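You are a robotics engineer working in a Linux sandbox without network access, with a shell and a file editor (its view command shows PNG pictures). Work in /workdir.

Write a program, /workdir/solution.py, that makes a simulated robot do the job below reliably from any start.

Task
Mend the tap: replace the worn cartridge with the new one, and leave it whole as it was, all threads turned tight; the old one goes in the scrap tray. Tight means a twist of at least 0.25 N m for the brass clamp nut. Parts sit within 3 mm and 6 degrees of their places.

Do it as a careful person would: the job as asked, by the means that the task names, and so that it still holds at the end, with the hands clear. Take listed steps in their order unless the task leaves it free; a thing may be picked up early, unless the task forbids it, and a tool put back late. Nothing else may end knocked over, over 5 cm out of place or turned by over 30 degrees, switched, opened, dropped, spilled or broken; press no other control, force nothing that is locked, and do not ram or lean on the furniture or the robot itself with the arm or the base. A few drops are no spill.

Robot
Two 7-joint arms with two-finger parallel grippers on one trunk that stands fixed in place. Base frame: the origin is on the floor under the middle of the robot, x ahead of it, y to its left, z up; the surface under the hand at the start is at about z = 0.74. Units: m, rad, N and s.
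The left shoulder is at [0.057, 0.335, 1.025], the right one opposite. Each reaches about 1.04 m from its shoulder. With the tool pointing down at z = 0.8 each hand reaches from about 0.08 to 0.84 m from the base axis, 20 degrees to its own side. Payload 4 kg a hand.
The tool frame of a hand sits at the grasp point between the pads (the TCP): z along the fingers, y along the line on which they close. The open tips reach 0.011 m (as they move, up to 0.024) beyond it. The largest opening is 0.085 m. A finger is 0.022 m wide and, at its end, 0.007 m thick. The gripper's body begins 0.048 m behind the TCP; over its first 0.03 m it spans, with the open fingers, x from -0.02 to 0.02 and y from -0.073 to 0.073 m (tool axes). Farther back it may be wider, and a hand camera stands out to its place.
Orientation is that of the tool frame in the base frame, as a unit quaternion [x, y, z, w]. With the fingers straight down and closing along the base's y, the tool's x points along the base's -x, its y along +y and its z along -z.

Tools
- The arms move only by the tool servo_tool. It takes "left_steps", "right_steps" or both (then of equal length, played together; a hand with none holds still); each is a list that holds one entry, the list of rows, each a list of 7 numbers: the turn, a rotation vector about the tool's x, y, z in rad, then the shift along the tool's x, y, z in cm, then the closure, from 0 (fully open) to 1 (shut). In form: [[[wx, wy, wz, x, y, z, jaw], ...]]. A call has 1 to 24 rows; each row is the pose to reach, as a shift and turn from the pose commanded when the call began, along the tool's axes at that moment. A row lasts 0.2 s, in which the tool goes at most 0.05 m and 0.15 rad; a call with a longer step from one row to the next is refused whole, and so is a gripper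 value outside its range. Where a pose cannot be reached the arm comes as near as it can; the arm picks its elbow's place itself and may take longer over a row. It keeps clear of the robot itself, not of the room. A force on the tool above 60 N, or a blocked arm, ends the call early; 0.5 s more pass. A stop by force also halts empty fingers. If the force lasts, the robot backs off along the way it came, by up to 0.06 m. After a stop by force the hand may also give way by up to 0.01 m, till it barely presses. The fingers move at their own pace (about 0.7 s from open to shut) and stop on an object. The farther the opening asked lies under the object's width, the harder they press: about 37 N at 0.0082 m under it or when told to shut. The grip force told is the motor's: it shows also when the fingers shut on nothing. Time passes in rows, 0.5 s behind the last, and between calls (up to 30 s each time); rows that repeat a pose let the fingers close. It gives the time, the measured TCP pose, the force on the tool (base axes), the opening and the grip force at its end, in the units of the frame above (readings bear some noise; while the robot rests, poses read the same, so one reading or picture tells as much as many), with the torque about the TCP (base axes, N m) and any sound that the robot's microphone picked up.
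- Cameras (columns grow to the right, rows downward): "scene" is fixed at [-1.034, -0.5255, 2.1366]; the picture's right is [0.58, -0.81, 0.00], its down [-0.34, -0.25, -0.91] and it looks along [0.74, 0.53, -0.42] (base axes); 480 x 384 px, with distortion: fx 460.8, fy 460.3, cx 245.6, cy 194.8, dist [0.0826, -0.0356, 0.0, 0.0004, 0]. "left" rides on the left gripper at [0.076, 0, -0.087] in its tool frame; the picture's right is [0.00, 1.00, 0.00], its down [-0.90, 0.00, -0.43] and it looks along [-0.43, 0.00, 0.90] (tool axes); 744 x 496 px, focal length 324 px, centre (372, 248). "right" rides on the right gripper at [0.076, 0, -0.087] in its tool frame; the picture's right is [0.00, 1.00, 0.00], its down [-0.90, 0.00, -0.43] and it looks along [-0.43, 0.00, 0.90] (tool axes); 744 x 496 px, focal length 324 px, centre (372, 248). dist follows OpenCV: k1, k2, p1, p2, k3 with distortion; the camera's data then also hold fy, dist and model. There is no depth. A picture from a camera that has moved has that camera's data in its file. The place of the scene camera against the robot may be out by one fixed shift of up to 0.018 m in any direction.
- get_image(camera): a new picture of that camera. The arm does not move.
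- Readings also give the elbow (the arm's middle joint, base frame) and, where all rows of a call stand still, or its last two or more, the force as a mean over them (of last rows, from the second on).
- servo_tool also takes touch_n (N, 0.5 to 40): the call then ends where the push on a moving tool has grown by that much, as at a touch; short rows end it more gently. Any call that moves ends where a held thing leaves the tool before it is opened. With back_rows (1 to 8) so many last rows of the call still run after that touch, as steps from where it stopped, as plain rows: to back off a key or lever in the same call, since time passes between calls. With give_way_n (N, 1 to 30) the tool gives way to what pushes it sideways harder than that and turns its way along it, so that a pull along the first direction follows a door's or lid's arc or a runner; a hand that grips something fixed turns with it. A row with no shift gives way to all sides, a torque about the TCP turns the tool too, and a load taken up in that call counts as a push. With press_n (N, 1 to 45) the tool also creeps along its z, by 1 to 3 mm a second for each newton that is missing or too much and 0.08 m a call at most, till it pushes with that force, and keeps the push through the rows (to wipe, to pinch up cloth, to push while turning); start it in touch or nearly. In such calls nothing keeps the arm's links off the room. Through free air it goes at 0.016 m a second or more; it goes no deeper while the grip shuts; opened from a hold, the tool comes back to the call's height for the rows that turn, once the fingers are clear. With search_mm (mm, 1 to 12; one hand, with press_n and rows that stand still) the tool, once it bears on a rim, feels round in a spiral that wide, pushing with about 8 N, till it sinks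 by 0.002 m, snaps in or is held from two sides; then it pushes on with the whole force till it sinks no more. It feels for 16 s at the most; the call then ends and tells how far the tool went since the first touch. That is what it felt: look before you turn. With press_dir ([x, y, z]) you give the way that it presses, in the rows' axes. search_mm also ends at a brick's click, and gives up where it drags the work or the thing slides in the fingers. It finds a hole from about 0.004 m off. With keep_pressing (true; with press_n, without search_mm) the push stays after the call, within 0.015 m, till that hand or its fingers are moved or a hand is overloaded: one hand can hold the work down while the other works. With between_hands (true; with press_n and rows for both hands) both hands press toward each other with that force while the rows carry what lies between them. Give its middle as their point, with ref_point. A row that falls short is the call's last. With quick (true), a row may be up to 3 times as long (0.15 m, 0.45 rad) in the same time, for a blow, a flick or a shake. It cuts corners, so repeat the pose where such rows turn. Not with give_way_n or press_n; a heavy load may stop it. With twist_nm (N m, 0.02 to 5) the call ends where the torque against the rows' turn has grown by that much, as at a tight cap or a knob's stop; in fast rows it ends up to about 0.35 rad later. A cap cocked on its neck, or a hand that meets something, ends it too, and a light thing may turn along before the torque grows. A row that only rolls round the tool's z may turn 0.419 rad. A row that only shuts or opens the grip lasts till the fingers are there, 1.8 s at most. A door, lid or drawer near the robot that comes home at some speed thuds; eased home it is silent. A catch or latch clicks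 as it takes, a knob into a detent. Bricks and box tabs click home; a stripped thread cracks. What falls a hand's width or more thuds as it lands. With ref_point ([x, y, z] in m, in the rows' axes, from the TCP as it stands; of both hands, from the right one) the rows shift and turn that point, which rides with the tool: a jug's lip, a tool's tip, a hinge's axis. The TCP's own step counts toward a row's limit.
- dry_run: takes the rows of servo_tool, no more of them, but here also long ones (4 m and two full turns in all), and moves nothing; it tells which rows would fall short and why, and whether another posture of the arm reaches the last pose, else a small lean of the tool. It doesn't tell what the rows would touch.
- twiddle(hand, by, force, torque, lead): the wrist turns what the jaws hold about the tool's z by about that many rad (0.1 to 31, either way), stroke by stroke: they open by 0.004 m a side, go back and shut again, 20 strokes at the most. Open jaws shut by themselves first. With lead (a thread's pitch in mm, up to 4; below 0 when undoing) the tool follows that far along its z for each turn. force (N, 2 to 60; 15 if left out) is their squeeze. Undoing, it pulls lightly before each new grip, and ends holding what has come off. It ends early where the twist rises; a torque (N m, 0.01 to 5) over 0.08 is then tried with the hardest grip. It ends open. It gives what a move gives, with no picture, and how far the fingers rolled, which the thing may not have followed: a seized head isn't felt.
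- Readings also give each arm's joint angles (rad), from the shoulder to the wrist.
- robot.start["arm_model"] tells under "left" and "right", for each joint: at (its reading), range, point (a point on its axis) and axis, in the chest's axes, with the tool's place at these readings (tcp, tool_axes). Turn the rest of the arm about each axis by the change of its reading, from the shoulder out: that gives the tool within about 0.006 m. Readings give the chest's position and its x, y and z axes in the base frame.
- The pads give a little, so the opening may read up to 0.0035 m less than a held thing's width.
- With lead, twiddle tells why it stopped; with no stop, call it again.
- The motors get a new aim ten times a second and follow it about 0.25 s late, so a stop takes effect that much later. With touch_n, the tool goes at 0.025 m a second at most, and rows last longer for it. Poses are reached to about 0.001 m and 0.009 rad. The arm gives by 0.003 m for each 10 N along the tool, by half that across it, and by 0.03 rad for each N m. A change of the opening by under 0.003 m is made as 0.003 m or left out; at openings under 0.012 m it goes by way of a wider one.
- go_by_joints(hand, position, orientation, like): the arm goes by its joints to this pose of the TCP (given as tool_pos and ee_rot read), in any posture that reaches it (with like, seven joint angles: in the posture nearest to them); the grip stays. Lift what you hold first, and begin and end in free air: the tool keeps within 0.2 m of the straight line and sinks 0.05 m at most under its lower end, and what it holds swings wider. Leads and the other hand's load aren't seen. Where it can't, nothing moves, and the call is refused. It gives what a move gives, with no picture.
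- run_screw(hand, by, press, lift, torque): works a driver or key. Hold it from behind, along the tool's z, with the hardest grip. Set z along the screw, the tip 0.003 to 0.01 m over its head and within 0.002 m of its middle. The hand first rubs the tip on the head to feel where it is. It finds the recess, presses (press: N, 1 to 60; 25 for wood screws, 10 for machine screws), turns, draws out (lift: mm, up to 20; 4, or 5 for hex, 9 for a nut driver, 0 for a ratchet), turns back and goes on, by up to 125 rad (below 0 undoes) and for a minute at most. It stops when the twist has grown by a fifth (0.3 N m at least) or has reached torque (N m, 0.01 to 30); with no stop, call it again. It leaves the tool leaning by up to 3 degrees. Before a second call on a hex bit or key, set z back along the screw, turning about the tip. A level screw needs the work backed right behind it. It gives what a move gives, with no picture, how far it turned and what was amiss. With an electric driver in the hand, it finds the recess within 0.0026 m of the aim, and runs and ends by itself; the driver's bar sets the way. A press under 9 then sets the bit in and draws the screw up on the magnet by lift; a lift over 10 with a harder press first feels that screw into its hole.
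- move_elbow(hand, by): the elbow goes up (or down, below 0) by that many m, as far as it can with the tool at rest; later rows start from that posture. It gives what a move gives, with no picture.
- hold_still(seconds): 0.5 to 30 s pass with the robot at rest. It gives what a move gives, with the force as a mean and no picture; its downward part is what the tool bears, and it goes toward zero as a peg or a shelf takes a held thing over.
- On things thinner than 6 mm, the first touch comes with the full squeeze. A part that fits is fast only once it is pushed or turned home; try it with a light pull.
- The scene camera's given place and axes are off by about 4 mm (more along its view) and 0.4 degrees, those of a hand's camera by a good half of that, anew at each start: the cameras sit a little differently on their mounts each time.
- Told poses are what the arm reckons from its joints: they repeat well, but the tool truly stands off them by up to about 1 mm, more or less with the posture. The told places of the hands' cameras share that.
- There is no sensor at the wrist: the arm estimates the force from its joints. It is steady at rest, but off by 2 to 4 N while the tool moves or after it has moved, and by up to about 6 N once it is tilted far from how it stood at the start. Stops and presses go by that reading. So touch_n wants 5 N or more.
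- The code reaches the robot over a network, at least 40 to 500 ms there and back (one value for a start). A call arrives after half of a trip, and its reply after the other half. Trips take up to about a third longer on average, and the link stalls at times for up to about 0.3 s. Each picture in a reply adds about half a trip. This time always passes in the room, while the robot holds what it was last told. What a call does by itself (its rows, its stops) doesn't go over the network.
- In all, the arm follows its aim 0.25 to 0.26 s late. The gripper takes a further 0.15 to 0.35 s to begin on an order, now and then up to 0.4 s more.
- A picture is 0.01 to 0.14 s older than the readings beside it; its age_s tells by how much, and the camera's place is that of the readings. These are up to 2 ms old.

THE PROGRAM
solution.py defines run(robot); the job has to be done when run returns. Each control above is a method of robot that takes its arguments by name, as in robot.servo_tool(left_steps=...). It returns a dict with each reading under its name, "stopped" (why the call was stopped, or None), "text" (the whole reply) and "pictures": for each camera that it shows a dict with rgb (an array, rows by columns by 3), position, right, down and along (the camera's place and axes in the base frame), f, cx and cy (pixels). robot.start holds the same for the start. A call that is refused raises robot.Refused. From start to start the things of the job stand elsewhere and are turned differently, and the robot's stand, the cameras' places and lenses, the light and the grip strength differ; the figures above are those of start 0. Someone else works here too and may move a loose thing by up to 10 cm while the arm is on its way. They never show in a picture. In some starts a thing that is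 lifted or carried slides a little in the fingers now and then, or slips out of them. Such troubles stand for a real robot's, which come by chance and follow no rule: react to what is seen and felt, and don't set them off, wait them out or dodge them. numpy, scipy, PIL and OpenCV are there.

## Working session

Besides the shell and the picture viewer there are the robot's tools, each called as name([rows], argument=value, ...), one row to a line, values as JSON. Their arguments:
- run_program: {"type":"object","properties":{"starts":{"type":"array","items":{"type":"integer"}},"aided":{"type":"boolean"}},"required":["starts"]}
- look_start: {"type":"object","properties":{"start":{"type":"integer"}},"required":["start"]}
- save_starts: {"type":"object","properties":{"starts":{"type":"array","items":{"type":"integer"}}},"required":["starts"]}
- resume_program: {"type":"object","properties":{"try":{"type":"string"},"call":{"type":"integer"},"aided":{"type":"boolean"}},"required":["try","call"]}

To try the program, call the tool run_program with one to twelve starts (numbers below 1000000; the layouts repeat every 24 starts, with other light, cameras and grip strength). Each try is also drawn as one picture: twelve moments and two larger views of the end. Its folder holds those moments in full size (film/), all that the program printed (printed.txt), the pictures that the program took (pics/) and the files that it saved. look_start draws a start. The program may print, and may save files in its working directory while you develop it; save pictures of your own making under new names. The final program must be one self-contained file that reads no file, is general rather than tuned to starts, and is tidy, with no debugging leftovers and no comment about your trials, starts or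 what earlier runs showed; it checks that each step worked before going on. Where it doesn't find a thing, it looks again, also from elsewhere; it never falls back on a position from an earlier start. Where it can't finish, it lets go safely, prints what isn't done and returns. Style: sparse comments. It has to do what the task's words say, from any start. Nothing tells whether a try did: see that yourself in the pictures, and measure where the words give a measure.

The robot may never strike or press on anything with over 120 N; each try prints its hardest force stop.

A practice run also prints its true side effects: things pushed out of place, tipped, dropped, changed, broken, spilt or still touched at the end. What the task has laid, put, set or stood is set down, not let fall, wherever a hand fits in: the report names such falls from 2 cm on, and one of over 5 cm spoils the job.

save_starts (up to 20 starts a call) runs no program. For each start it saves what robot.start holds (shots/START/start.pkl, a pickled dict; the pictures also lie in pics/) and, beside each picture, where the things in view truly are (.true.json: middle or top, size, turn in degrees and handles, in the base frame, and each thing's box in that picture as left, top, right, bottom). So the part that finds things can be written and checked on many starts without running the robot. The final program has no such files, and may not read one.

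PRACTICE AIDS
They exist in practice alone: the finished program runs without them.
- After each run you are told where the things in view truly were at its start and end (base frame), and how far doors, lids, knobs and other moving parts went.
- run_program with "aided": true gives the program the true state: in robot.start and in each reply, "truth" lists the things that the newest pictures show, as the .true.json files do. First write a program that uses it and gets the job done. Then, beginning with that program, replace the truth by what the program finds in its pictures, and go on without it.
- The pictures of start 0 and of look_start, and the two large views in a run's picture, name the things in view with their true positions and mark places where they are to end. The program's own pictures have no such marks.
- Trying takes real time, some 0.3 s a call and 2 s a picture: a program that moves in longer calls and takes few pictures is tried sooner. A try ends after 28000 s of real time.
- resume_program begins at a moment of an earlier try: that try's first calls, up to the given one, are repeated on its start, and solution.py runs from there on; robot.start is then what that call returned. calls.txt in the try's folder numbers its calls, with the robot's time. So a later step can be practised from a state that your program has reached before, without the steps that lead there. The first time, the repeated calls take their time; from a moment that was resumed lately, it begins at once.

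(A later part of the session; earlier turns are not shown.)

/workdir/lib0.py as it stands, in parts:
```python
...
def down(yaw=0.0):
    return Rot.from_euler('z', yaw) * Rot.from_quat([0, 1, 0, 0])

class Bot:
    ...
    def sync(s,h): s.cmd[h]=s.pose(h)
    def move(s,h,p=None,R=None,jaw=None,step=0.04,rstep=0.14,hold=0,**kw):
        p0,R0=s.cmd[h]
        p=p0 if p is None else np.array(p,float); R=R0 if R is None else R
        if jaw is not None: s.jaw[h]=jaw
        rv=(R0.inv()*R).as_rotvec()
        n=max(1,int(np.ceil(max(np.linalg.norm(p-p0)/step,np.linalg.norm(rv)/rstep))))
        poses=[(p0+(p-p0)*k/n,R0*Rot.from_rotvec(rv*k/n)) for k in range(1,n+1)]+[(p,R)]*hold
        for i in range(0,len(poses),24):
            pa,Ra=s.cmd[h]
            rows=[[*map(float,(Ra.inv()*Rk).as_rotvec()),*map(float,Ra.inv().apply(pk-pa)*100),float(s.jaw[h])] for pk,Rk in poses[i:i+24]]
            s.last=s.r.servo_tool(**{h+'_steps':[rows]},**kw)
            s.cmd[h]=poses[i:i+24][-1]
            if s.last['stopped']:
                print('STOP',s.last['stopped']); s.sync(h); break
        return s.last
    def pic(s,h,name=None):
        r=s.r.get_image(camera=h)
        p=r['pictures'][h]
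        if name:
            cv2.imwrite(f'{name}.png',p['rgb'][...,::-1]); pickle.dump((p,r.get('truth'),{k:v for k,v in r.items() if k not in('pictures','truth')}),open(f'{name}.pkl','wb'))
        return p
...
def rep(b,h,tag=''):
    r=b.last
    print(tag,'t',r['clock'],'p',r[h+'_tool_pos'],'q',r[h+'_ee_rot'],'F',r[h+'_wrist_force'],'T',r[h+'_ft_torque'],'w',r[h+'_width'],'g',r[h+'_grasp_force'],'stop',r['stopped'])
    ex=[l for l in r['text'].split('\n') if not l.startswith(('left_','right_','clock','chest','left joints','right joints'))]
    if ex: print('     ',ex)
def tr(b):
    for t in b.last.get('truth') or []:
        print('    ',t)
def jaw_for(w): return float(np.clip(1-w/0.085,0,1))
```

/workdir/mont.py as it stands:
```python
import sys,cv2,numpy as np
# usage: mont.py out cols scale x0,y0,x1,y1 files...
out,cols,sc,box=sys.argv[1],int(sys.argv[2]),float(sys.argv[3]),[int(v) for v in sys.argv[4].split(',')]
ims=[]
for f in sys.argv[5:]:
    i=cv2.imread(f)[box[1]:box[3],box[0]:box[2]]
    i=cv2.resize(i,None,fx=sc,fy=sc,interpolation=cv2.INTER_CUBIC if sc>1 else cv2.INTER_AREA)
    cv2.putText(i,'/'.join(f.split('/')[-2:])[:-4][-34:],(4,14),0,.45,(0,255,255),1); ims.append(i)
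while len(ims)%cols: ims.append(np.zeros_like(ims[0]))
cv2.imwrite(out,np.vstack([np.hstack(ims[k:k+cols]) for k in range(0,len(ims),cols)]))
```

View /workdir/v/a.png

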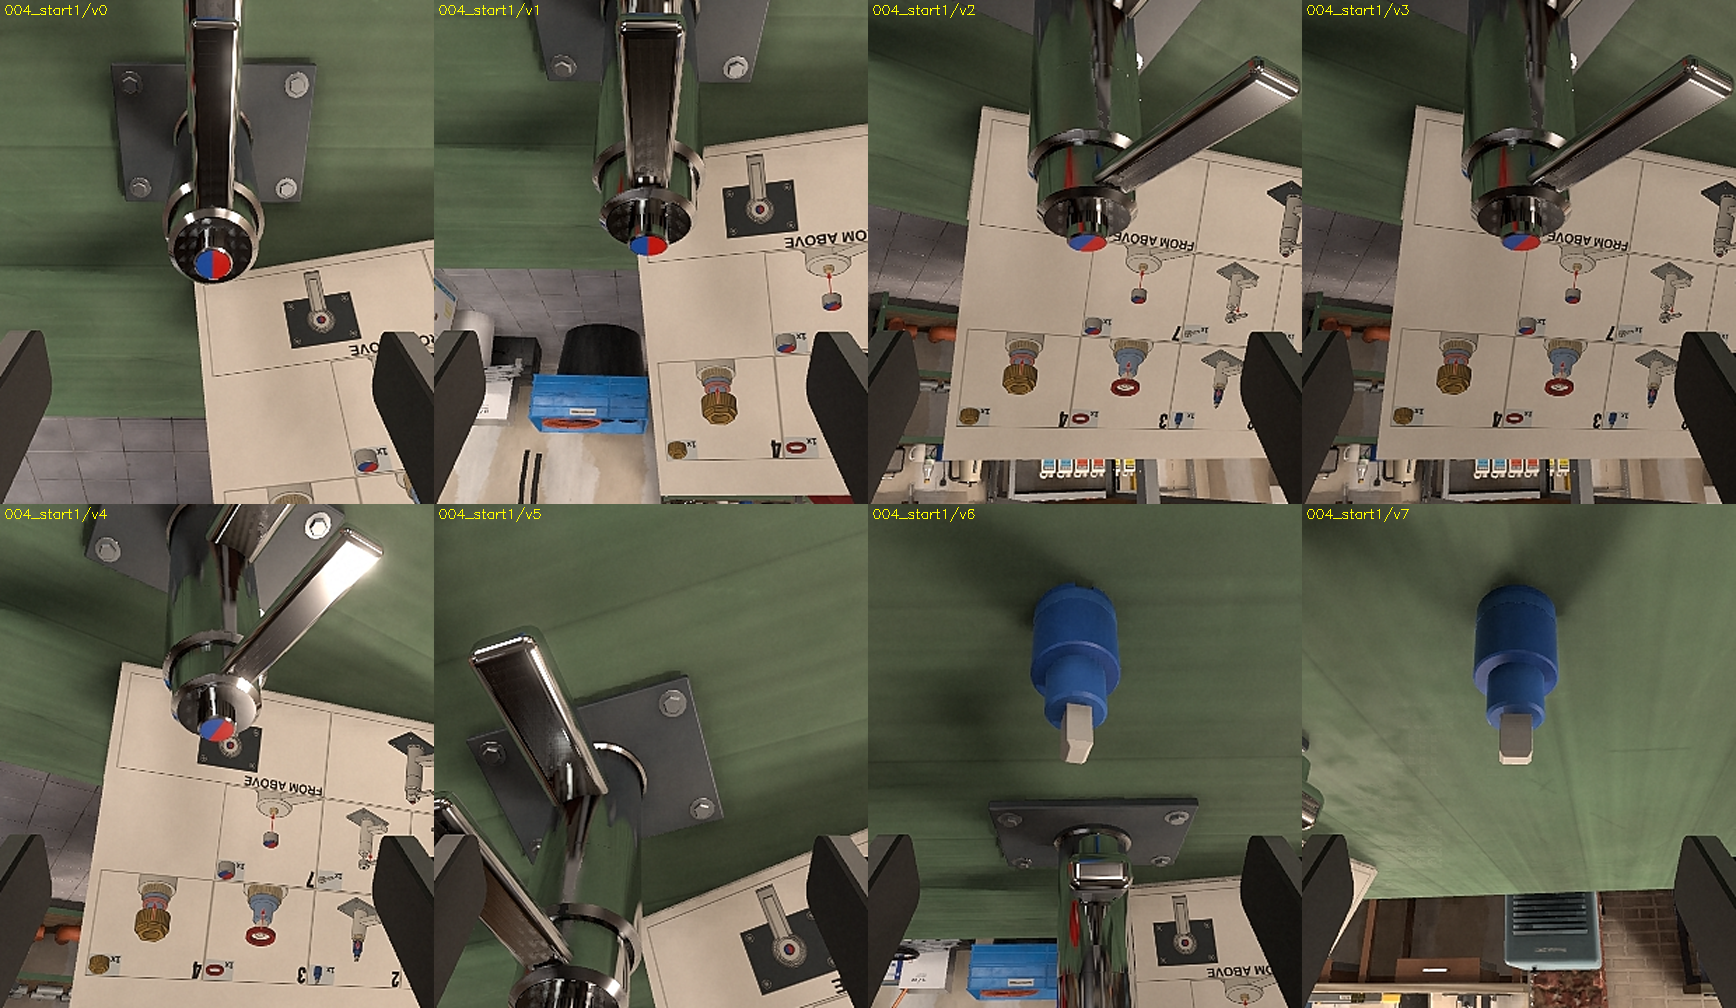

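```bash
cd /workdir; python3 mont.py v/a.png 2 5 320,105,424,260 runs/004_start1/v[67].png
python3 - <<'EOF'
s=open('/workdir/lib0.py').read()
s=s.replace("""            if s.last['stopped']:
                print('STOP',s.last['stopped']); s.sync(h); break
""","""            if s.last['stopped'] or 'out of reach' in s.last['text']:
                s.sync(h); break
""")
open('/workdir/lib0.py','w').write(s)
EOF
cat lib0.py > solution.py; cat >> solution.py <<'EOF'
def run(robot):
    b=Bot(robot); h='left'
    b.move('right',[0.35,-0.35,1.12])
    T=np.array([0.645,0.2,0])
    R=down(0)
    b.move(h,T+[0,0,1.0],R,jaw=jaw_for(0.04)); rep(b,h)
    b.pic(h,'a0'); tr(b)
    b.move(h,T+[0,0,0.945],R); rep(b,h); b.pic(h,'a1')
    b.move(h,T+[0,0,0.9395],R,step=0.003,touch_n=6); rep(b,h,'down'); b.pic(h,'a2')
    b.move(h,jaw=jaw_for(0.012),hold=3); rep(b,h,'grip'); b.pic(h,'a3')
    p=b.cmd[h][0].copy()
    for k in range(1,9):
        b.move(h,p+[0,0,0.002*k]); rep(b,h,'pull')
    b.pic(h,'a4'); tr(b)
EOF
```

```text
(no output)
```

run_program(starts=[1], aided=true)

```text
start 1: the program ran to its end; ended at 16 s after 18 calls; force stops 0; side effects: tp button is still touched; picture: runs/005_start1/film.png
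truly, at the start (base frame, m): new cartridge middle [0.434, 0.189, 0.777], turned 77.0 degrees; chrome shroud middle [0.645, 0.2, 0.87], turned -90.0 degrees; tap lever middle [0.606, 0.2, 0.908], turned -90.0 degrees; hot and cold button middle [0.645, 0.2, 0.92], turned -90.0 degrees; scrap tray top [0.518, -0.04, 0.744], turned -171.0 degrees; scrap tray middle [0.518, -0.04, 0.754], turned -171.0 degrees
truly, at the end (base frame, m): new cartridge middle [0.434, 0.189, 0.777], turned 77.0 degrees; chrome shroud middle [0.645, 0.2, 0.87], turned -90.0 degrees; tap lever middle [0.606, 0.2, 0.908], turned -90.0 degrees; hot and cold button middle [0.645, 0.199, 0.935], turned -90.0 degrees; scrap tray top [0.518, -0.04, 0.744], turned -171.0 degrees; tap leaflet middle [0.834, 0.407, 0.873], turned -78.0 degrees; scrap tray middle [0.518, -0.04, 0.754], turned -171.0 degrees
, 'yaw': -171.0, 'tilt': 0, 'foot_top_z': [0.74, 0.768]}
 t 6.5 p [0.6449, 0.2003, 0.9451] q [-0.001, 1.0, 0.0, 0.0] F [1.9, -1.2, 0.1] T [0.27, 0.39, 0.12] w 0.04 g 0.1 stop None
down t 7.6 p [0.6444, 0.1997, 0.9399] q [0.0, 1.0, 0.0, 0.0] F [1.2, -0.1, 1.6] T [0.19, 0.29, 0.14] w 0.04 g 0.0 stop None
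grip t 9.8 p [0.6444, 0.2007, 0.9402] q [-0.002, 1.0, 0.0, -0.001] F [-0.1, 1.4, 1.0] T [0.24, 0.33, 0.15] w 0.0179 g 26.6 stop None
pull t 10.7 p [0.6444, 0.2007, 0.9402] q [-0.002, 1.0, 0.001, -0.001] F [-0.1, 1.6, -0.7] T [0.23, 0.32, 0.16] w 0.0179 g 26.4 stop None
pull t 11.5 p [0.6444, 0.2007, 0.9403] q [-0.002, 1.0, 0.001, -0.002] F [0.3, 1.7, -4.5] T [0.23, 0.31, 0.16] w 0.0179 g 26.4 stop None
pull t 12.3 p [0.6444, 0.2007, 0.9403] q [-0.002, 1.0, 0.001, -0.002] F [0.7, 1.9, -8.5] T [0.22, 0.32, 0.17] w 0.0179 g 26.2 stop None
pull t 13.1 p [0.6451, 0.1997, 0.9482] q [-0.001, 1.0, 0.0, 0.001] F [0.0, -0.6, -1.8] T [0.27, -0.06, 0.08] w 0.0179 g 26.5 stop None
      ['heard: pop']
pull t 13.9 p [0.6448, 0.1998, 0.95] q [-0.001, 1.0, 0.0, 0.0] F [1.5, 0.3, -2.4] T [0.08, 0.08, 0.1] w 0.0179 g 26.3 stop None
pull t 14.7 p [0.6449, 0.1996, 0.9514] q [-0.001, 1.0, 0.0, 0.0] F [1.3, 0.0, -3.2] T [0.1, 0.08, 0.09] w 0.0179 g 26.3 stop None
pull t 15.5 p [0.6448, 0.1997, 0.9538] q [-0.001, 1.0, 0.0, 0.0] F [1.0, 0.2, -2.3] T [0.11, 0.02, 0.08] w 0.0179 g 26.1 stop None
pull t 16.2 p [0.6449, 0.1999, 0.9559] q [-0.001, 1.0, 0.0, 0.0] F [0.9, -0.1, -1.4] T [0.11, 0.04, 0.04] w 0.0179 g 26.3 stop None
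     {'name': 'new cartridge', 'centre': [0.434, 0.189, 0.777], 'size': [0.035, 0.035, 0.073], 'yaw': 77.0, 'tilt': 0, 'foot_top_z': [0.74, 0.813]}
     {'name': 'chrome shroud', 'centre': [0.645, 0.2, 0.87], 'size': [0.054, 0.054, 0.04], 'yaw': -90.0, 'tilt': 0, 'foot_top_z': [0.85, 0.89]}
     {'name': 'tap lever', 'centre': [0.606, 0.2, 0.908], 'size': [0.044, 0.123, 0.035], 'yaw': -90.0, 'tilt': 0, 'foot_top_z': [0.89, 0.926]}
     {'name': 'hot and cold button', 'centre': [0.645, 0.199, 0.935], 'size': [0.018, 0.018, 0.011], 'yaw': -90.0, 'tilt': 0, 'foot_top_z': [0.93, 0.941]}
     {'name': 'scrap tray', 'top': [0.518, -0.04, 0.744], 'size': [0.124, 0.094], 'yaw': -171.0}
     {'name': 'tap leaflet', 'centre': [0.834, 0.407, 0.873], 'size': [0.42, 0.193, 0.265], 'yaw': -78.0, 'tilt': 0, 'foot_top_z': [0.74, 1.005]}
     {'name': 'scrap tray', 'centre': [0.518, -0.04, 0.754], 'size': [0.13, 0.1, 0.028], 'yaw': -171.0, 'tilt': 0, 'foot_top_z': [0.74, 0.768]}
```

View /workdir/v/a.png

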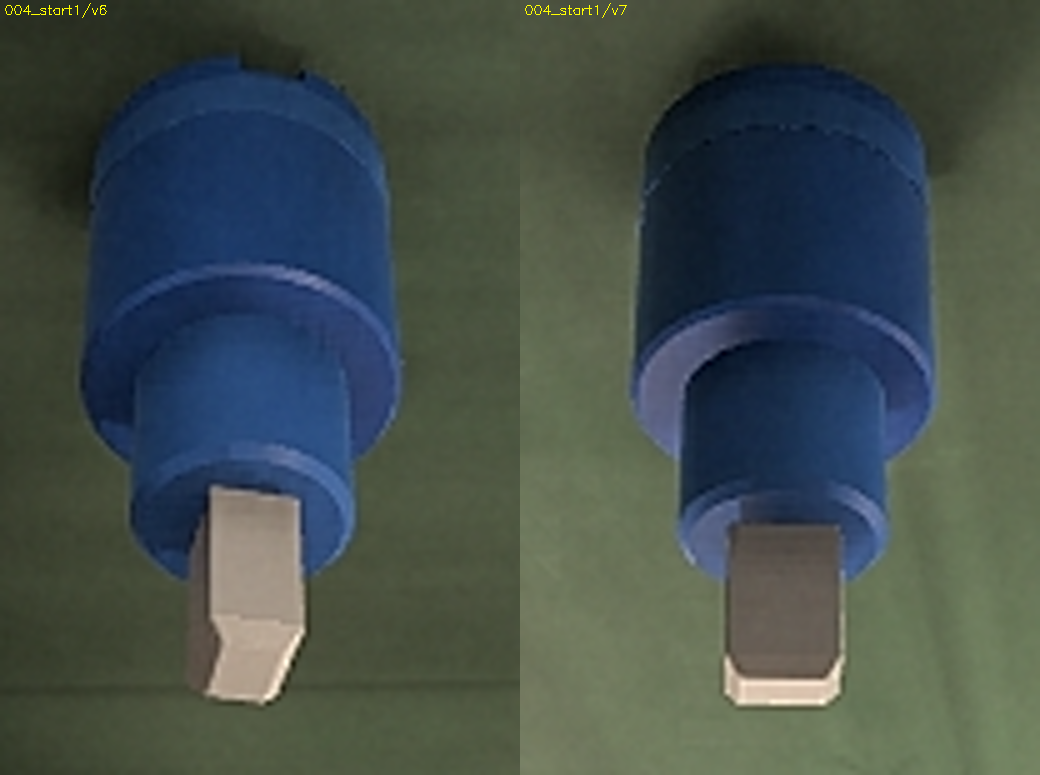

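```bash
cd /workdir; cat >> lib0.py <<'EOF'
def ext(w): return 0.011+np.sqrt(0.0569**2-(w/2-0.0064)**2)-0.044
def trn(b,*names):
    for t in b.last.get('truth') or []:
        if any(n in t['name'] for n in names): print('    ',*[v for k,v in t.items()])
EOF
cat lib0.py > solution.py; cat >> solution.py <<'EOF'
def run(robot):
    b=Bot(robot); h='left'
    b.move('right',[0.35,-0.35,1.12])
    T=np.array([0.645,0.2,0])
    R=down(0)
    b.move(h,T+[0,0,1.0],R,jaw=jaw_for(0.06)); rep(b,h)
    b.move(h,T+[0,0,0.93],R)
    b.move(h,T+[0,0,0.894+ext(.044)],R,step=0.003,touch_n=6); rep(b,h,'down'); b.pic(h,'a2')
    b.move(h,jaw=jaw_for(0.03),hold=3); rep(b,h,'grip'); b.pic(h,'a3')
    p=b.cmd[h][0].copy()
    for k in range(1,9):
        b.move(h,p+[0,0,0.0025*k]); rep(b,h,'pull')
    b.pic(h,'a4'); trn(b,'lever','button','shroud')
EOF
```

```text
(no output)
```

run_program(starts=[1], aided=true)

```text
start 1: the program ran to its end; ended at 17 s after 16 calls; force stops 0; side effects: tp lever is still touched; picture: runs/006_start1/film.png
truly, at the start (base frame, m): new cartridge middle [0.434, 0.189, 0.777], turned 77.0 degrees; chrome shroud middle [0.645, 0.2, 0.87], turned -90.0 degrees; tap lever middle [0.606, 0.2, 0.908], turned -90.0 degrees; hot and cold button middle [0.645, 0.2, 0.92], turned -90.0 degrees; scrap tray top [0.518, -0.04, 0.744], turned -171.0 degrees; scrap tray middle [0.518, -0.04, 0.754], turned -171.0 degrees
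truly, at the end (base frame, m): new cartridge middle [0.434, 0.189, 0.777], turned 77.0 degrees; chrome shroud middle [0.645, 0.2, 0.87], turned -90.0 degrees; tap lever middle [0.606, 0.199, 0.928], turned -90.0 degrees; hot and cold button middle [0.645, 0.199, 0.94], turned -90.0 degrees; scrap tray top [0.518, -0.04, 0.744], turned -171.0 degrees; tap leaflet middle [0.834, 0.407, 0.873], turned -78.0 degrees; scrap tray middle [0.518, -0.04, 0.754], turned -171.0 degrees
 t 5.2 p [0.6454, 0.2004, 0.9998] q [-0.001, 1.0, 0.003, -0.002] F [0.3, 0.3, -0.7] T [0.09, 0.19, 0.05] w 0.0605 g 0.0 stop None
down t 7.8 p [0.645, 0.2001, 0.916] q [0.0, 1.0, 0.001, -0.001] F [0.8, 0.1, 0.7] T [0.07, 0.3, 0.22] w 0.0605 g 0.0 stop None
grip t 9.9 p [0.6452, 0.2007, 0.9162] q [-0.001, 1.0, 0.002, -0.001] F [1.3, 2.4, 1.5] T [0.06, 0.39, 0.2] w 0.044 g 39.2 stop None
pull t 10.9 p [0.6452, 0.2007, 0.9162] q [-0.001, 1.0, 0.003, -0.001] F [2.4, 3.6, -2.0] T [0.02, 0.35, 0.18] w 0.044 g 38.5 stop None
pull t 11.7 p [0.6452, 0.2007, 0.9162] q [-0.001, 1.0, 0.003, -0.001] F [3.5, 3.5, -6.5] T [0.01, 0.28, 0.17] w 0.044 g 39.0 stop None
pull t 12.5 p [0.6452, 0.2007, 0.9162] q [-0.001, 1.0, 0.003, -0.001] F [4.2, 3.5, -9.5] T [-0.01, 0.24, 0.16] w 0.044 g 38.6 stop None
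pull t 13.3 p [0.6452, 0.2007, 0.9162] q [-0.001, 1.0, 0.003, -0.001] F [5.2, 3.5, -14.1] T [-0.03, 0.18, 0.16] w 0.044 g 39.2 stop None
pull t 14.1 p [0.6452, 0.2007, 0.9162] q [-0.001, 1.0, 0.003, -0.001] F [6.0, 3.4, -17.4] T [0.07, 0.12, 0.14] w 0.044 g 39.0 stop None
pull t 14.9 p [0.6446, 0.1996, 0.9304] q [0.0, 1.0, -0.001, 0.0] F [-0.1, -1.4, -0.1] T [0.33, 0.03, 0.09] w 0.044 g 38.9 stop None
      ['heard: pop']
pull t 15.7 p [0.6449, 0.1997, 0.9332] q [0.0, 1.0, 0.0, 0.001] F [-0.2, -1.6, -1.9] T [0.39, 0.05, 0.07] w 0.044 g 39.2 stop None
pull t 16.5 p [0.6448, 0.1999, 0.936] q [-0.001, 1.0, 0.0, 0.001] F [0.5, -0.4, -2.4] T [0.13, 0.18, 0.02] w 0.044 g 38.6 stop None
     chrome shroud [0.645, 0.2, 0.87] [0.054, 0.054, 0.04] -90.0 0 [0.85, 0.89]
     tap lever [0.606, 0.199, 0.928] [0.044, 0.123, 0.035] -90.0 0 [0.91, 0.946]
     hot and cold button [0.645, 0.199, 0.94] [0.018, 0.018, 0.011] -90.0 0 [0.934, 0.945]
```

```bash
cd /workdir; cat lib0.py > solution.py; cat >> solution.py <<'EOF'
def run(robot):
    b=Bot(robot); h='left'; b.jaw[h]=jaw_for(0.03)
    T=np.array([0.645,0.2,0])
    R=down(0)
    b.move(h,T+[0,0,0.99],R); b.pic(h,'a0')
    P=np.array([0.50,0.40,0])
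    b.move(h,P+[0,0,0.99],R)
    b.move(h,P+[0,0,0.775],R); rep(b,h)
    b.move(h,P+[0,0,0.76],R,step=0.002,touch_n=5); rep(b,h,'set'); trn(b,'lever')
    b.move(h,jaw=jaw_for(0.06),hold=2); rep(b,h,'open')
    b.move(h,P+[0,0,0.86],R); b.pic(h,'a1'); trn(b,'lever')
    b.move(h,P+[0,0,1.0],R)
    b.move(h,T+[0,0,1.0],R,jaw=jaw_for(0.07))
    b.move(h,T+[0.02,0,0.95],R);b.pic(h,'a2'); tr(b)
    b.move(h,T+[0,0,0.93],R)
    b.move(h,T+[0,0,0.862+ext(.054)],R,step=0.005,touch_n=6); rep(b,h,'down'); b.pic(h,'a3')
    b.move(h,jaw=jaw_for(0.04),hold=3); rep(b,h,'grip')
    p=b.cmd[h][0].copy()
    for k in range(1,7):
        b.move(h,p+[0,0,0.0025*k]); rep(b,h,'pull')
    b.pic(h,'a4'); tr(b)
EOF
```

```text
(no output)
```

resume_program(try="runs/006_start1", call=16, aided=true)

```text
start 1: the program ran to its end; ended at 42 s after 23 calls; force stops 0; side effects: tp shroud is still touched; picture: runs/007_start1/film.png
truly, at the start (base frame, m): new cartridge middle [0.434, 0.189, 0.777], turned 77.0 degrees; chrome shroud middle [0.645, 0.2, 0.87], turned -90.0 degrees; tap lever middle [0.606, 0.2, 0.908], turned -90.0 degrees; hot and cold button middle [0.645, 0.2, 0.92], turned -90.0 degrees; scrap tray top [0.518, -0.04, 0.744], turned -171.0 degrees; scrap tray middle [0.518, -0.04, 0.754], turned -171.0 degrees
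truly, at the end (base frame, m): new cartridge middle [0.434, 0.189, 0.777], turned 77.0 degrees; brass clamp nut middle [0.645, 0.2, 0.87], turned -90.0 degrees; chrome shroud middle [0.645, 0.199, 0.884], turned -90.0 degrees; tap lever middle [0.462, 0.4, 0.758], turned -90.0 degrees; worn cartridge middle [0.645, 0.2, 0.87], turned -90.0 degrees; scrap tray top [0.518, -0.04, 0.744], turned -171.0 degrees; tap leaflet middle [0.834, 0.407, 0.873], turned -78.0 degrees; scrap tray middle [0.518, -0.04, 0.754], turned -171.0 degrees
': 'tap leaflet', 'centre': [0.834, 0.407, 0.873], 'size': [0.42, 0.193, 0.265], 'yaw': -78.0, 'tilt': 0, 'foot_top_z': [0.74, 1.005]}
     {'name': 'scrap tray', 'centre': [0.518, -0.04, 0.754], 'size': [0.13, 0.1, 0.028], 'yaw': -171.0, 'tilt': 0, 'foot_top_z': [0.74, 0.768]}
down t 35.1 p [0.6447, 0.1995, 0.8811] q [0.0, 1.0, 0.001, -0.002] F [0.7, -0.3, 0.7] T [0.25, 0.3, 0.14] w 0.0701 g 0.2 stop None
grip t 37.2 p [0.6445, 0.2005, 0.8828] q [-0.001, 1.0, 0.002, -0.001] F [-0.1, 2.0, 0.3] T [0.35, 0.17, 0.12] w 0.0541 g 38.8 stop None
pull t 38.0 p [0.6445, 0.2005, 0.8828] q [-0.001, 1.0, 0.002, -0.001] F [0.9, 2.2, -2.2] T [0.34, 0.14, 0.12] w 0.0541 g 38.9 stop None
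pull t 38.8 p [0.6445, 0.2005, 0.8828] q [-0.001, 1.0, 0.002, -0.002] F [2.2, 2.0, -6.7] T [0.32, 0.07, 0.12] w 0.0541 g 38.6 stop None
pull t 39.6 p [0.6445, 0.2005, 0.8828] q [-0.001, 1.0, 0.002, -0.002] F [3.0, 2.0, -9.8] T [0.3, 0.05, 0.12] w 0.0541 g 38.7 stop None
pull t 40.4 p [0.6446, 0.2005, 0.8828] q [-0.001, 1.0, 0.002, -0.002] F [4.3, 1.9, -14.5] T [0.29, -0.03, 0.11] w 0.0541 g 38.8 stop None
pull t 41.1 p [0.6448, 0.1998, 0.8936] q [0.0, 1.0, 0.002, -0.002] F [0.6, 1.6, -0.5] T [0.39, 0.19, 0.08] w 0.0541 g 38.9 stop None
      ['heard: pop']
pull t 41.9 p [0.6447, 0.1997, 0.8966] q [0.0, 1.0, 0.001, -0.001] F [0.9, 0.8, -0.7] T [0.3, 0.19, 0.0] w 0.0541 g 39.0 stop None
     {'name': 'new cartridge', 'centre': [0.434, 0.189, 0.777], 'size': [0.035, 0.035, 0.073], 'yaw': 77.0, 'tilt': 0, 'foot_top_z': [0.74, 0.813]}
     {'name': 'brass clamp nut', 'centre': [0.645, 0.2, 0.87], 'size': [0.048, 0.048, 0.029], 'yaw': -90.0, 'tilt': 0, 'foot_top_z': [0.856, 0.885]}
     {'name': 'chrome shroud', 'centre': [0.645, 0.199, 0.884], 'size': [0.054, 0.054, 0.04], 'yaw': -90.0, 'tilt': 0, 'foot_top_z': [0.864, 0.904]}
     {'name': 'tap lever', 'centre': [0.462, 0.4, 0.758], 'size': [0.044, 0.123, 0.035], 'yaw': -90.0, 'tilt': 0, 'foot_top_z': [0.74, 0.775]}
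     {'name': 'worn cartridge', 'centre': [0.645, 0.2, 0.87], 'size': [0.035, 0.035, 0.073], 'yaw': -90.0, 'tilt': 0, 'foot_top_z': [0.834, 0.907]}
     {'name': 'scrap tray', 'top': [0.518, -0.04, 0.744], 'size': [0.124, 0.094], 'yaw': -171.0}
     {'name': 'tap leaflet', 'centre': [0.834, 0.407, 0.873], 'size': [0.42, 0.193, 0.265], 'yaw': -78.0, 'tilt': 0, 'foot_top_z': [0.74, 1.005]}
     {'name': 'scrap tray', 'centre': [0.518, -0.04, 0.754], 'size': [0.13, 0.1, 0.028], 'yaw': -171.0, 'tilt': 0, 'foot_top_z': [0.74, 0.768]}
```

```bash
cd /workdir; head -12 runs/007_start1/printed.txt | cut -c1-220; python3 mont.py v/a.png 3 1.5 200,100,544,440 runs/007_start1/a?.png
cat lib0.py > solution.py; cat >> solution.py <<'EOF'
def run(robot):
    b=Bot(robot); h='left'; b.jaw[h]=jaw_for(0.04)
    T=np.array([0.645,0.2,0])
    R=down(0)
    b.move(h,T+[0,0,0.99],R); b.pic(h,'a0')
    P=np.array([0.40,0.30,0])
    b.move(h,P+[0,0,0.99],R)
    b.move(h,P+[0,0,0.782],R); rep(b,h)
    b.move(h,P+[0,0,0.766],R,step=0.002,touch_n=5); rep(b,h,'set'); trn(b,'shroud')
    b.move(h,jaw=jaw_for(0.07),hold=2); rep(b,h,'open')
    b.move(h,P+[0,0,0.84],R); b.pic(h,'a1'); trn(b,'shroud')
    b.move(h,P+[0,0,1.0],R)
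    b.move(h,T+[0,0,1.0],R,jaw=jaw_for(0.065))
    b.move(h,T+[0.02,0,0.95],R);b.pic(h,'a2'); tr(b)
    b.move(h,T+[0,0,0.93],R);b.pic(h,'a3')
    b.move(h,T+[0,0,0.859+ext(.048)],R,step=0.005,touch_n=6); rep(b,h,'down'); b.pic(h,'a4')
    b.last=robot.twiddle(hand=h,by=-3,force=40,lead=-1.5); rep(b,h,'tw'); print(b.last['text']); b.pic(h,'a5'); trn(b,'nut')
    b.last=robot.twiddle(hand=h,by=-6,force=40,lead=-1.5); rep(b,h,'tw');  b.pic(h,'a6'); trn(b,'nut')
    b.last=robot.twiddle(hand=h,by=-20,force=40,lead=-1.5); rep(b,h,'tw'); b.pic(h,'a7'); trn(b,'nut')
EOF
```

```text
 t 21.9 p [0.4996, 0.4003, 0.7745] q [0.0, 1.0, -0.001, 0.0] F [-1.0, -0.4, 0.0] T [0.1, 0.02, 0.15] w 0.044 g 38.9 stop None
set t 23.9 p [0.4999, 0.4002, 0.7662] q [0.0, 1.0, -0.001, 0.0] F [0.2, -0.3, 0.7] T [0.15, 0.24, 0.23] w 0.044 g 38.4 stop stopped in row 7 (left hand): the force on the tool changed by as much as was asked; the command
      ["stopped in row 7 (left hand): the force on the tool changed by as much as was asked; the commanded pose now lies on the row's line, as far along as the tool got"]
     tap lever [0.462, 0.4, 0.758] [0.044, 0.123, 0.035] -90.0 0 [0.74, 0.776]
open t 25.5 p [0.4999, 0.4002, 0.7662] q [0.0, 1.0, -0.001, 0.0] F [0.4, 0.0, 0.4] T [0.12, 0.25, 0.23] w 0.06 g 0.0 stop None
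     tap lever [0.462, 0.4, 0.758] [0.044, 0.123, 0.035] -90.0 0 [0.74, 0.775]
     {'name': 'new cartridge', 'centre': [0.434, 0.189, 0.777], 'size': [0.035, 0.035, 0.073], 'yaw': 77.0, 'tilt': 0, 'foot_top_z': [0.74, 0.813]}
     {'name': 'chrome shroud', 'centre': [0.645, 0.2, 0.87], 'size': [0.054, 0.054, 0.04], 'yaw': -90.0, 'tilt': 0, 'foot_top_z': [0.85, 0.89]}
     {'name': 'tap lever', 'centre': [0.462, 0.4, 0.758], 'size': [0.044, 0.123, 0.035], 'yaw': -90.0, 'tilt': 0, 'foot_top_z': [0.74, 0.775]}
     {'name': 'hot and cold button', 'centre': [0.501, 0.4, 0.77], 'size': [0.018, 0.018, 0.011], 'yaw': -90.0, 'tilt': 0, 'foot_top_z': [0.764, 0.775]}
     {'name': 'scrap tray', 'top': [0.518, -0.04, 0.744], 'size': [0.124, 0.094], 'yaw': -171.0}
     {'name': 'tap leaflet', 'centre': [0.834, 0.407, 0.873], 'size': [0.42, 0.193, 0.265], 'yaw': -78.0, 'tilt': 0, 'foot_top_z': [0.74, 1.005]}
```

View /workdir/v/a.png

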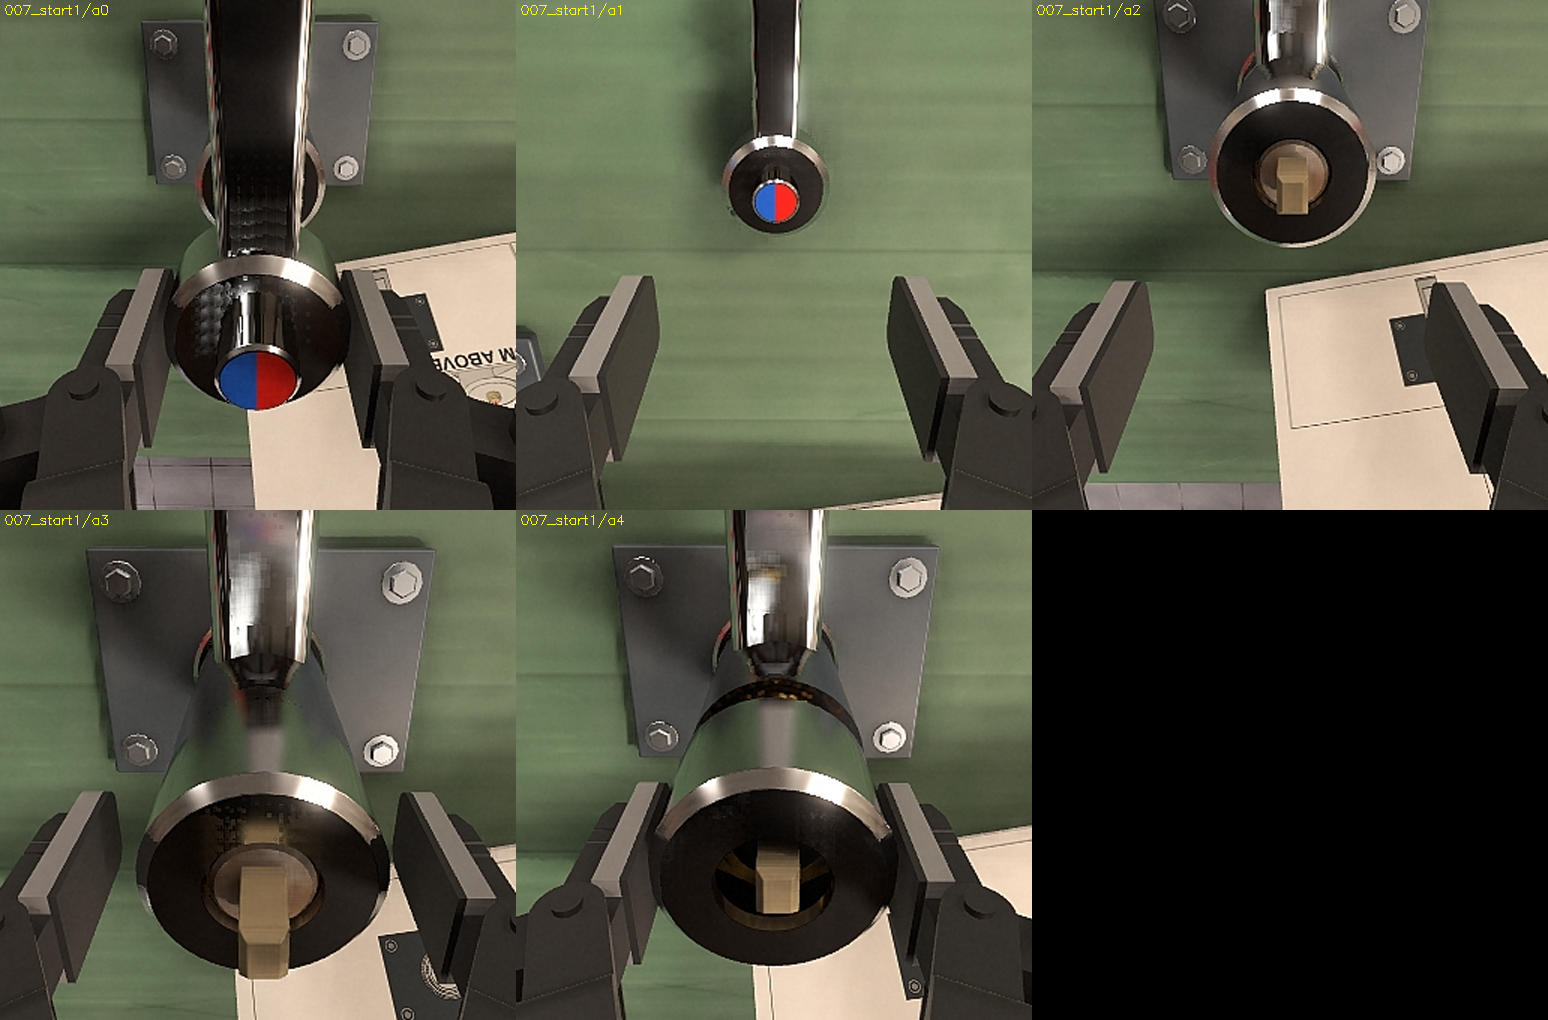

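resume_program(try="runs/007_start1", call=39, aided=true)

```text
start 1: the program ran to its end; ended at 211 s after 22 calls; force stops 0; side effects: none; picture: runs/008_start1/film.png
truly, at the start (base frame, m): new cartridge middle [0.434, 0.189, 0.777], turned 77.0 degrees; chrome shroud middle [0.645, 0.2, 0.87], turned -90.0 degrees; tap lever middle [0.606, 0.2, 0.908], turned -90.0 degrees; hot and cold button middle [0.645, 0.2, 0.92], turned -90.0 degrees; scrap tray top [0.518, -0.04, 0.744], turned -171.0 degrees; scrap tray middle [0.518, -0.04, 0.754], turned -171.0 degrees
truly, at the end (base frame, m): new cartridge middle [0.434, 0.189, 0.777], turned 77.0 degrees; brass clamp nut middle [0.645, 0.2, 0.875], turned 85.0 degrees; chrome shroud middle [0.402, 0.3, 0.76], turned -90.0 degrees; tap lever middle [0.462, 0.4, 0.758], turned -90.0 degrees; worn cartridge middle [0.645, 0.2, 0.87], turned -90.0 degrees; scrap tray top [0.518, -0.04, 0.744], turned -171.0 degrees; tap leaflet middle [0.834, 0.407, 0.873], turned -78.0 degrees; scrap tray middle [0.518, -0.04, 0.754], turned -171.0 degrees
5, 0.035, 0.073], 'yaw': 77.0, 'tilt': 0, 'foot_top_z': [0.74, 0.813]}
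     {'name': 'chrome shroud', 'centre': [0.402, 0.3, 0.76], 'size': [0.054, 0.054, 0.04], 'yaw': -90.0, 'tilt': 0, 'foot_top_z': [0.74, 0.78]}
     {'name': 'tap lever', 'centre': [0.462, 0.4, 0.758], 'size': [0.044, 0.123, 0.035], 'yaw': -90.0, 'tilt': 0, 'foot_top_z': [0.74, 0.775]}
     {'name': 'scrap tray', 'top': [0.518, -0.04, 0.744], 'size': [0.124, 0.094], 'yaw': -171.0}
     {'name': 'tap leaflet', 'centre': [0.834, 0.407, 0.873], 'size': [0.42, 0.193, 0.265], 'yaw': -78.0, 'tilt': 0, 'foot_top_z': [0.74, 1.005]}
     {'name': 'scrap tray', 'centre': [0.518, -0.04, 0.754], 'size': [0.13, 0.1, 0.028], 'yaw': -171.0, 'tilt': 0, 'foot_top_z': [0.74, 0.768]}
down t 60.8 p [0.6448, 0.2, 0.8801] q [0.0, 1.0, 0.0, 0.0] F [0.9, -0.3, 0.4] T [0.12, -0.07, 0.02] w 0.0648 g 0.2 stop None
tw t 92.0 p [0.6441, 0.2008, 0.8815] q [0.084, 0.996, -0.005, -0.002] F [0.6, -0.1, -0.7] T [0.0, 0.09, 0.1] w 0.0715 g 0.0 stop None
      ['fingers rolled: -2.985', 'strokes: 3']
clock: 92.0
left_tool_pos: [0.6441, 0.2008, 0.8815]
left_ee_rot: [0.084, 0.996, -0.005, -0.002]
left_wrist_force: [0.6, -0.1, -0.7]
left_mean force: [0.57, -0.28, -0.7]
left_ft_torque: [0.0, 0.09, 0.1]
left_width: 0.0715
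left_grasp_force: 0.0
left_joint angles: [0.614, 0.953, 0.925, 1.162, -0.74, 1.356, -2.735]
left_elbow: [0.3473, 0.137, 1.2651]
right_tool_pos: [0.3502, -0.3498, 1.1205]
right_ee_rot: [0.001, 1.0, 0.001, 0.001]
right_wrist_force: [-0.6, 1.7, -0.3]
right_mean force: [-0.62, 1.64, -0.29]
right_ft_torque: [-0.53, 0.04, -0.18]
right_width: 0.0851
right_grasp_force: 0.0
right_joint angles: [1.023, -0.147, 0.951, 1.696, 0.119, 1.531, 3.06]
right_elbow: [0.037, -0.382, 1.442]
chest position: [0.0001, -0.0, 1.0248]
chest axes: [[1.0, 0.0, 0.0], [0.0, 1.0, 0.0], [0.0, 0.0, 1.0]]
fingers rolled: -2.985
strokes: 3
     brass clamp nut [0.645, 0.2, 0.871] [0.048, 0.048, 0.029] 81.0 0 [0.857, 0.886]
tw t 132.2 p [0.6446, 0.2002, 0.8831] q [0.222, 0.975, 0.014, 0.007] F [0.8, -0.7, -0.7] T [0.24, 0.25, 0.16] w 0.0715 g 0.1 stop None
      ['fingers rolled: -6.004', 'strokes: 3']
     brass clamp nut [0.645, 0.2, 0.873] [0.048, 0.048, 0.029] 66.0 0 [0.858, 0.887]
tw t 210.5 p [0.6444, 0.2, 0.8864] q [0.049, 0.999, 0.014, 0.008] F [-0.5, -0.8, 0.4] T [0.25, 0.01, -0.03] w 0.0715 g 0.0 stop None
      ['fingers rolled: -12.915', 'strokes: 5']
     brass clamp nut [0.645, 0.2, 0.875] [0.048, 0.048, 0.029] 85.0 0 [0.86, 0.889]
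```

```bash
cd /workdir; head -8 runs/008_start1/printed.txt | cut -c1-220; cat runs/008_start1/calls.txt | tail -12; python3 mont.py v/a.png 4 1.4 220,130,524,440 runs/008_start1/a?.png
```

```text
 t 47.5 p [0.3996, 0.3, 0.7814] q [0.001, 1.0, -0.001, 0.0] F [0.9, -1.0, 0.5] T [0.37, 0.15, 0.04] w 0.0541 g 38.9 stop None
set t 49.5 p [0.4004, 0.3, 0.7728] q [0.001, 1.0, 0.0, 0.0] F [0.9, -1.0, 0.9] T [0.36, 0.22, -0.01] w 0.0541 g 38.4 stop stopped in row 7 (left hand): the force on the tool changed by as much as was asked; the commanded
      ["stopped in row 7 (left hand): the force on the tool changed by as much as was asked; the commanded pose now lies on the row's line, as far along as the tool got"]
     chrome shroud [0.402, 0.3, 0.76] [0.054, 0.054, 0.04] -90.0 0 [0.74, 0.78]
open t 51.3 p [0.4004, 0.3, 0.7729] q [0.001, 1.0, 0.0, 0.0] F [1.0, -1.1, 0.4] T [0.35, 0.19, -0.01] w 0.0701 g 0.0 stop None
     chrome shroud [0.402, 0.3, 0.76] [0.054, 0.054, 0.04] -90.0 0 [0.74, 0.78]
     {'name': 'new cartridge', 'centre': [0.434, 0.189, 0.777], 'size': [0.035, 0.035, 0.073], 'yaw': 77.0, 'tilt': 0, 'foot_top_z': [0.74, 0.813]}
     {'name': 'chrome shroud', 'centre': [0.402, 0.3, 0.76], 'size': [0.054, 0.054, 0.04], 'yaw': -90.0, 'tilt': 0, 'foot_top_z': [0.74, 0.78]}
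50 57.1 s servo_tool
51 57.2 s get_image
52 58.1 s servo_tool
53 58.2 s get_image
54 60.8 s servo_tool
55 61.0 s get_image
56 92.0 s twiddle
57 92.1 s get_image
58 132.2 s twiddle
59 132.4 s get_image
60 210.5 s twiddle
61 210.6 s get_image
```

View /workdir/v/a.png

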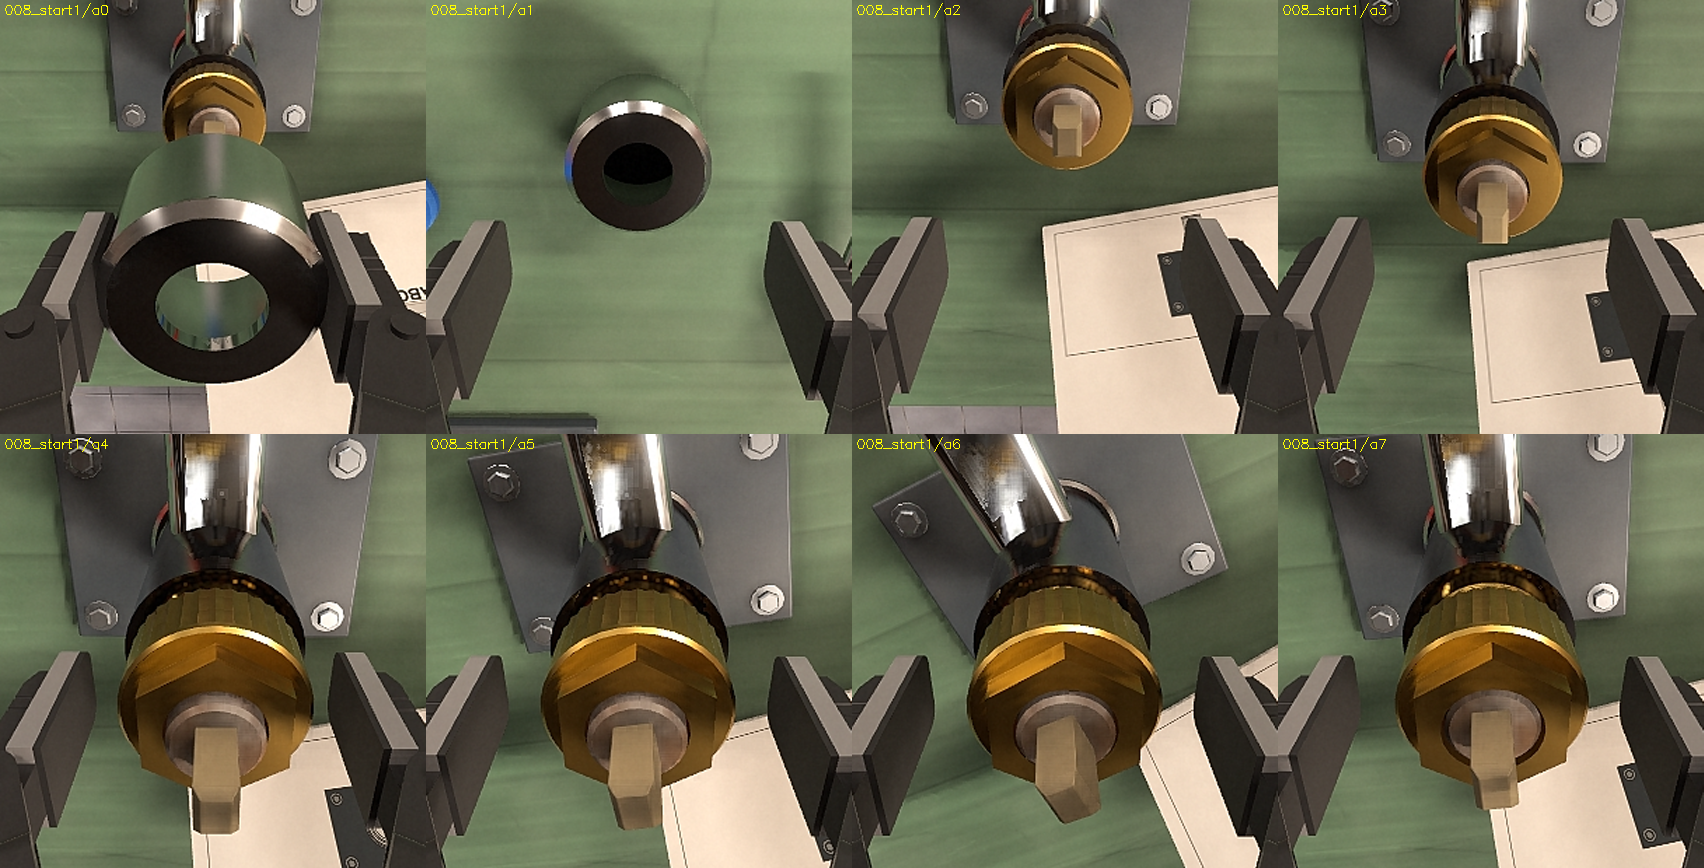

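```bash
cd /workdir; cat lib0.py > solution.py; cat >> solution.py <<'EOF'
def run(robot):
    b=Bot(robot); h='left'
    T=np.array([0.645,0.2,0])
    for k in range(4):
        b.last=robot.twiddle(hand=h,by=-9,force=20,lead=-1.5); rep(b,h,'tw'); b.pic(h,f'a{k}'); trn(b,'nut')
        if b.last['left_width']<0.055: break
    b.sync(h); b.jaw[h]=jaw_for(0.04)
    b.move(h,b.cmd[h][0]+[0,0,0.01],step=0.002);rep(b,h)
    b.move(h,b.cmd[h][0]+[0,0,0.07]);rep(b,h); b.pic(h,'a5')
    P=np.array([0.50,0.30,0]);R=down(0)
    b.move(h,P+[0,0,0.99],R)
    b.move(h,P+[0,0,0.778],R); rep(b,h)
    b.move(h,P+[0,0,0.76],R,step=0.002,touch_n=5); rep(b,h,'set'); trn(b,'nut')
    b.move(h,jaw=jaw_for(0.065),hold=2); rep(b,h,'open')
    b.move(h,P+[0,0,0.82],R); b.pic(h,'a6'); trn(b,'nut')
    b.move(h,P+[0,0,1.0],R)
    b.move(h,T+[0,0,1.0],R,jaw=jaw_for(0.055))
    b.move(h,T+[0.02,0,0.95],R);b.pic(h,'a7'); 
    b.move(h,T+[0,0,0.905],R);b.pic(h,'a8');trn(b,'')
EOF
```

```text
(no output)
```

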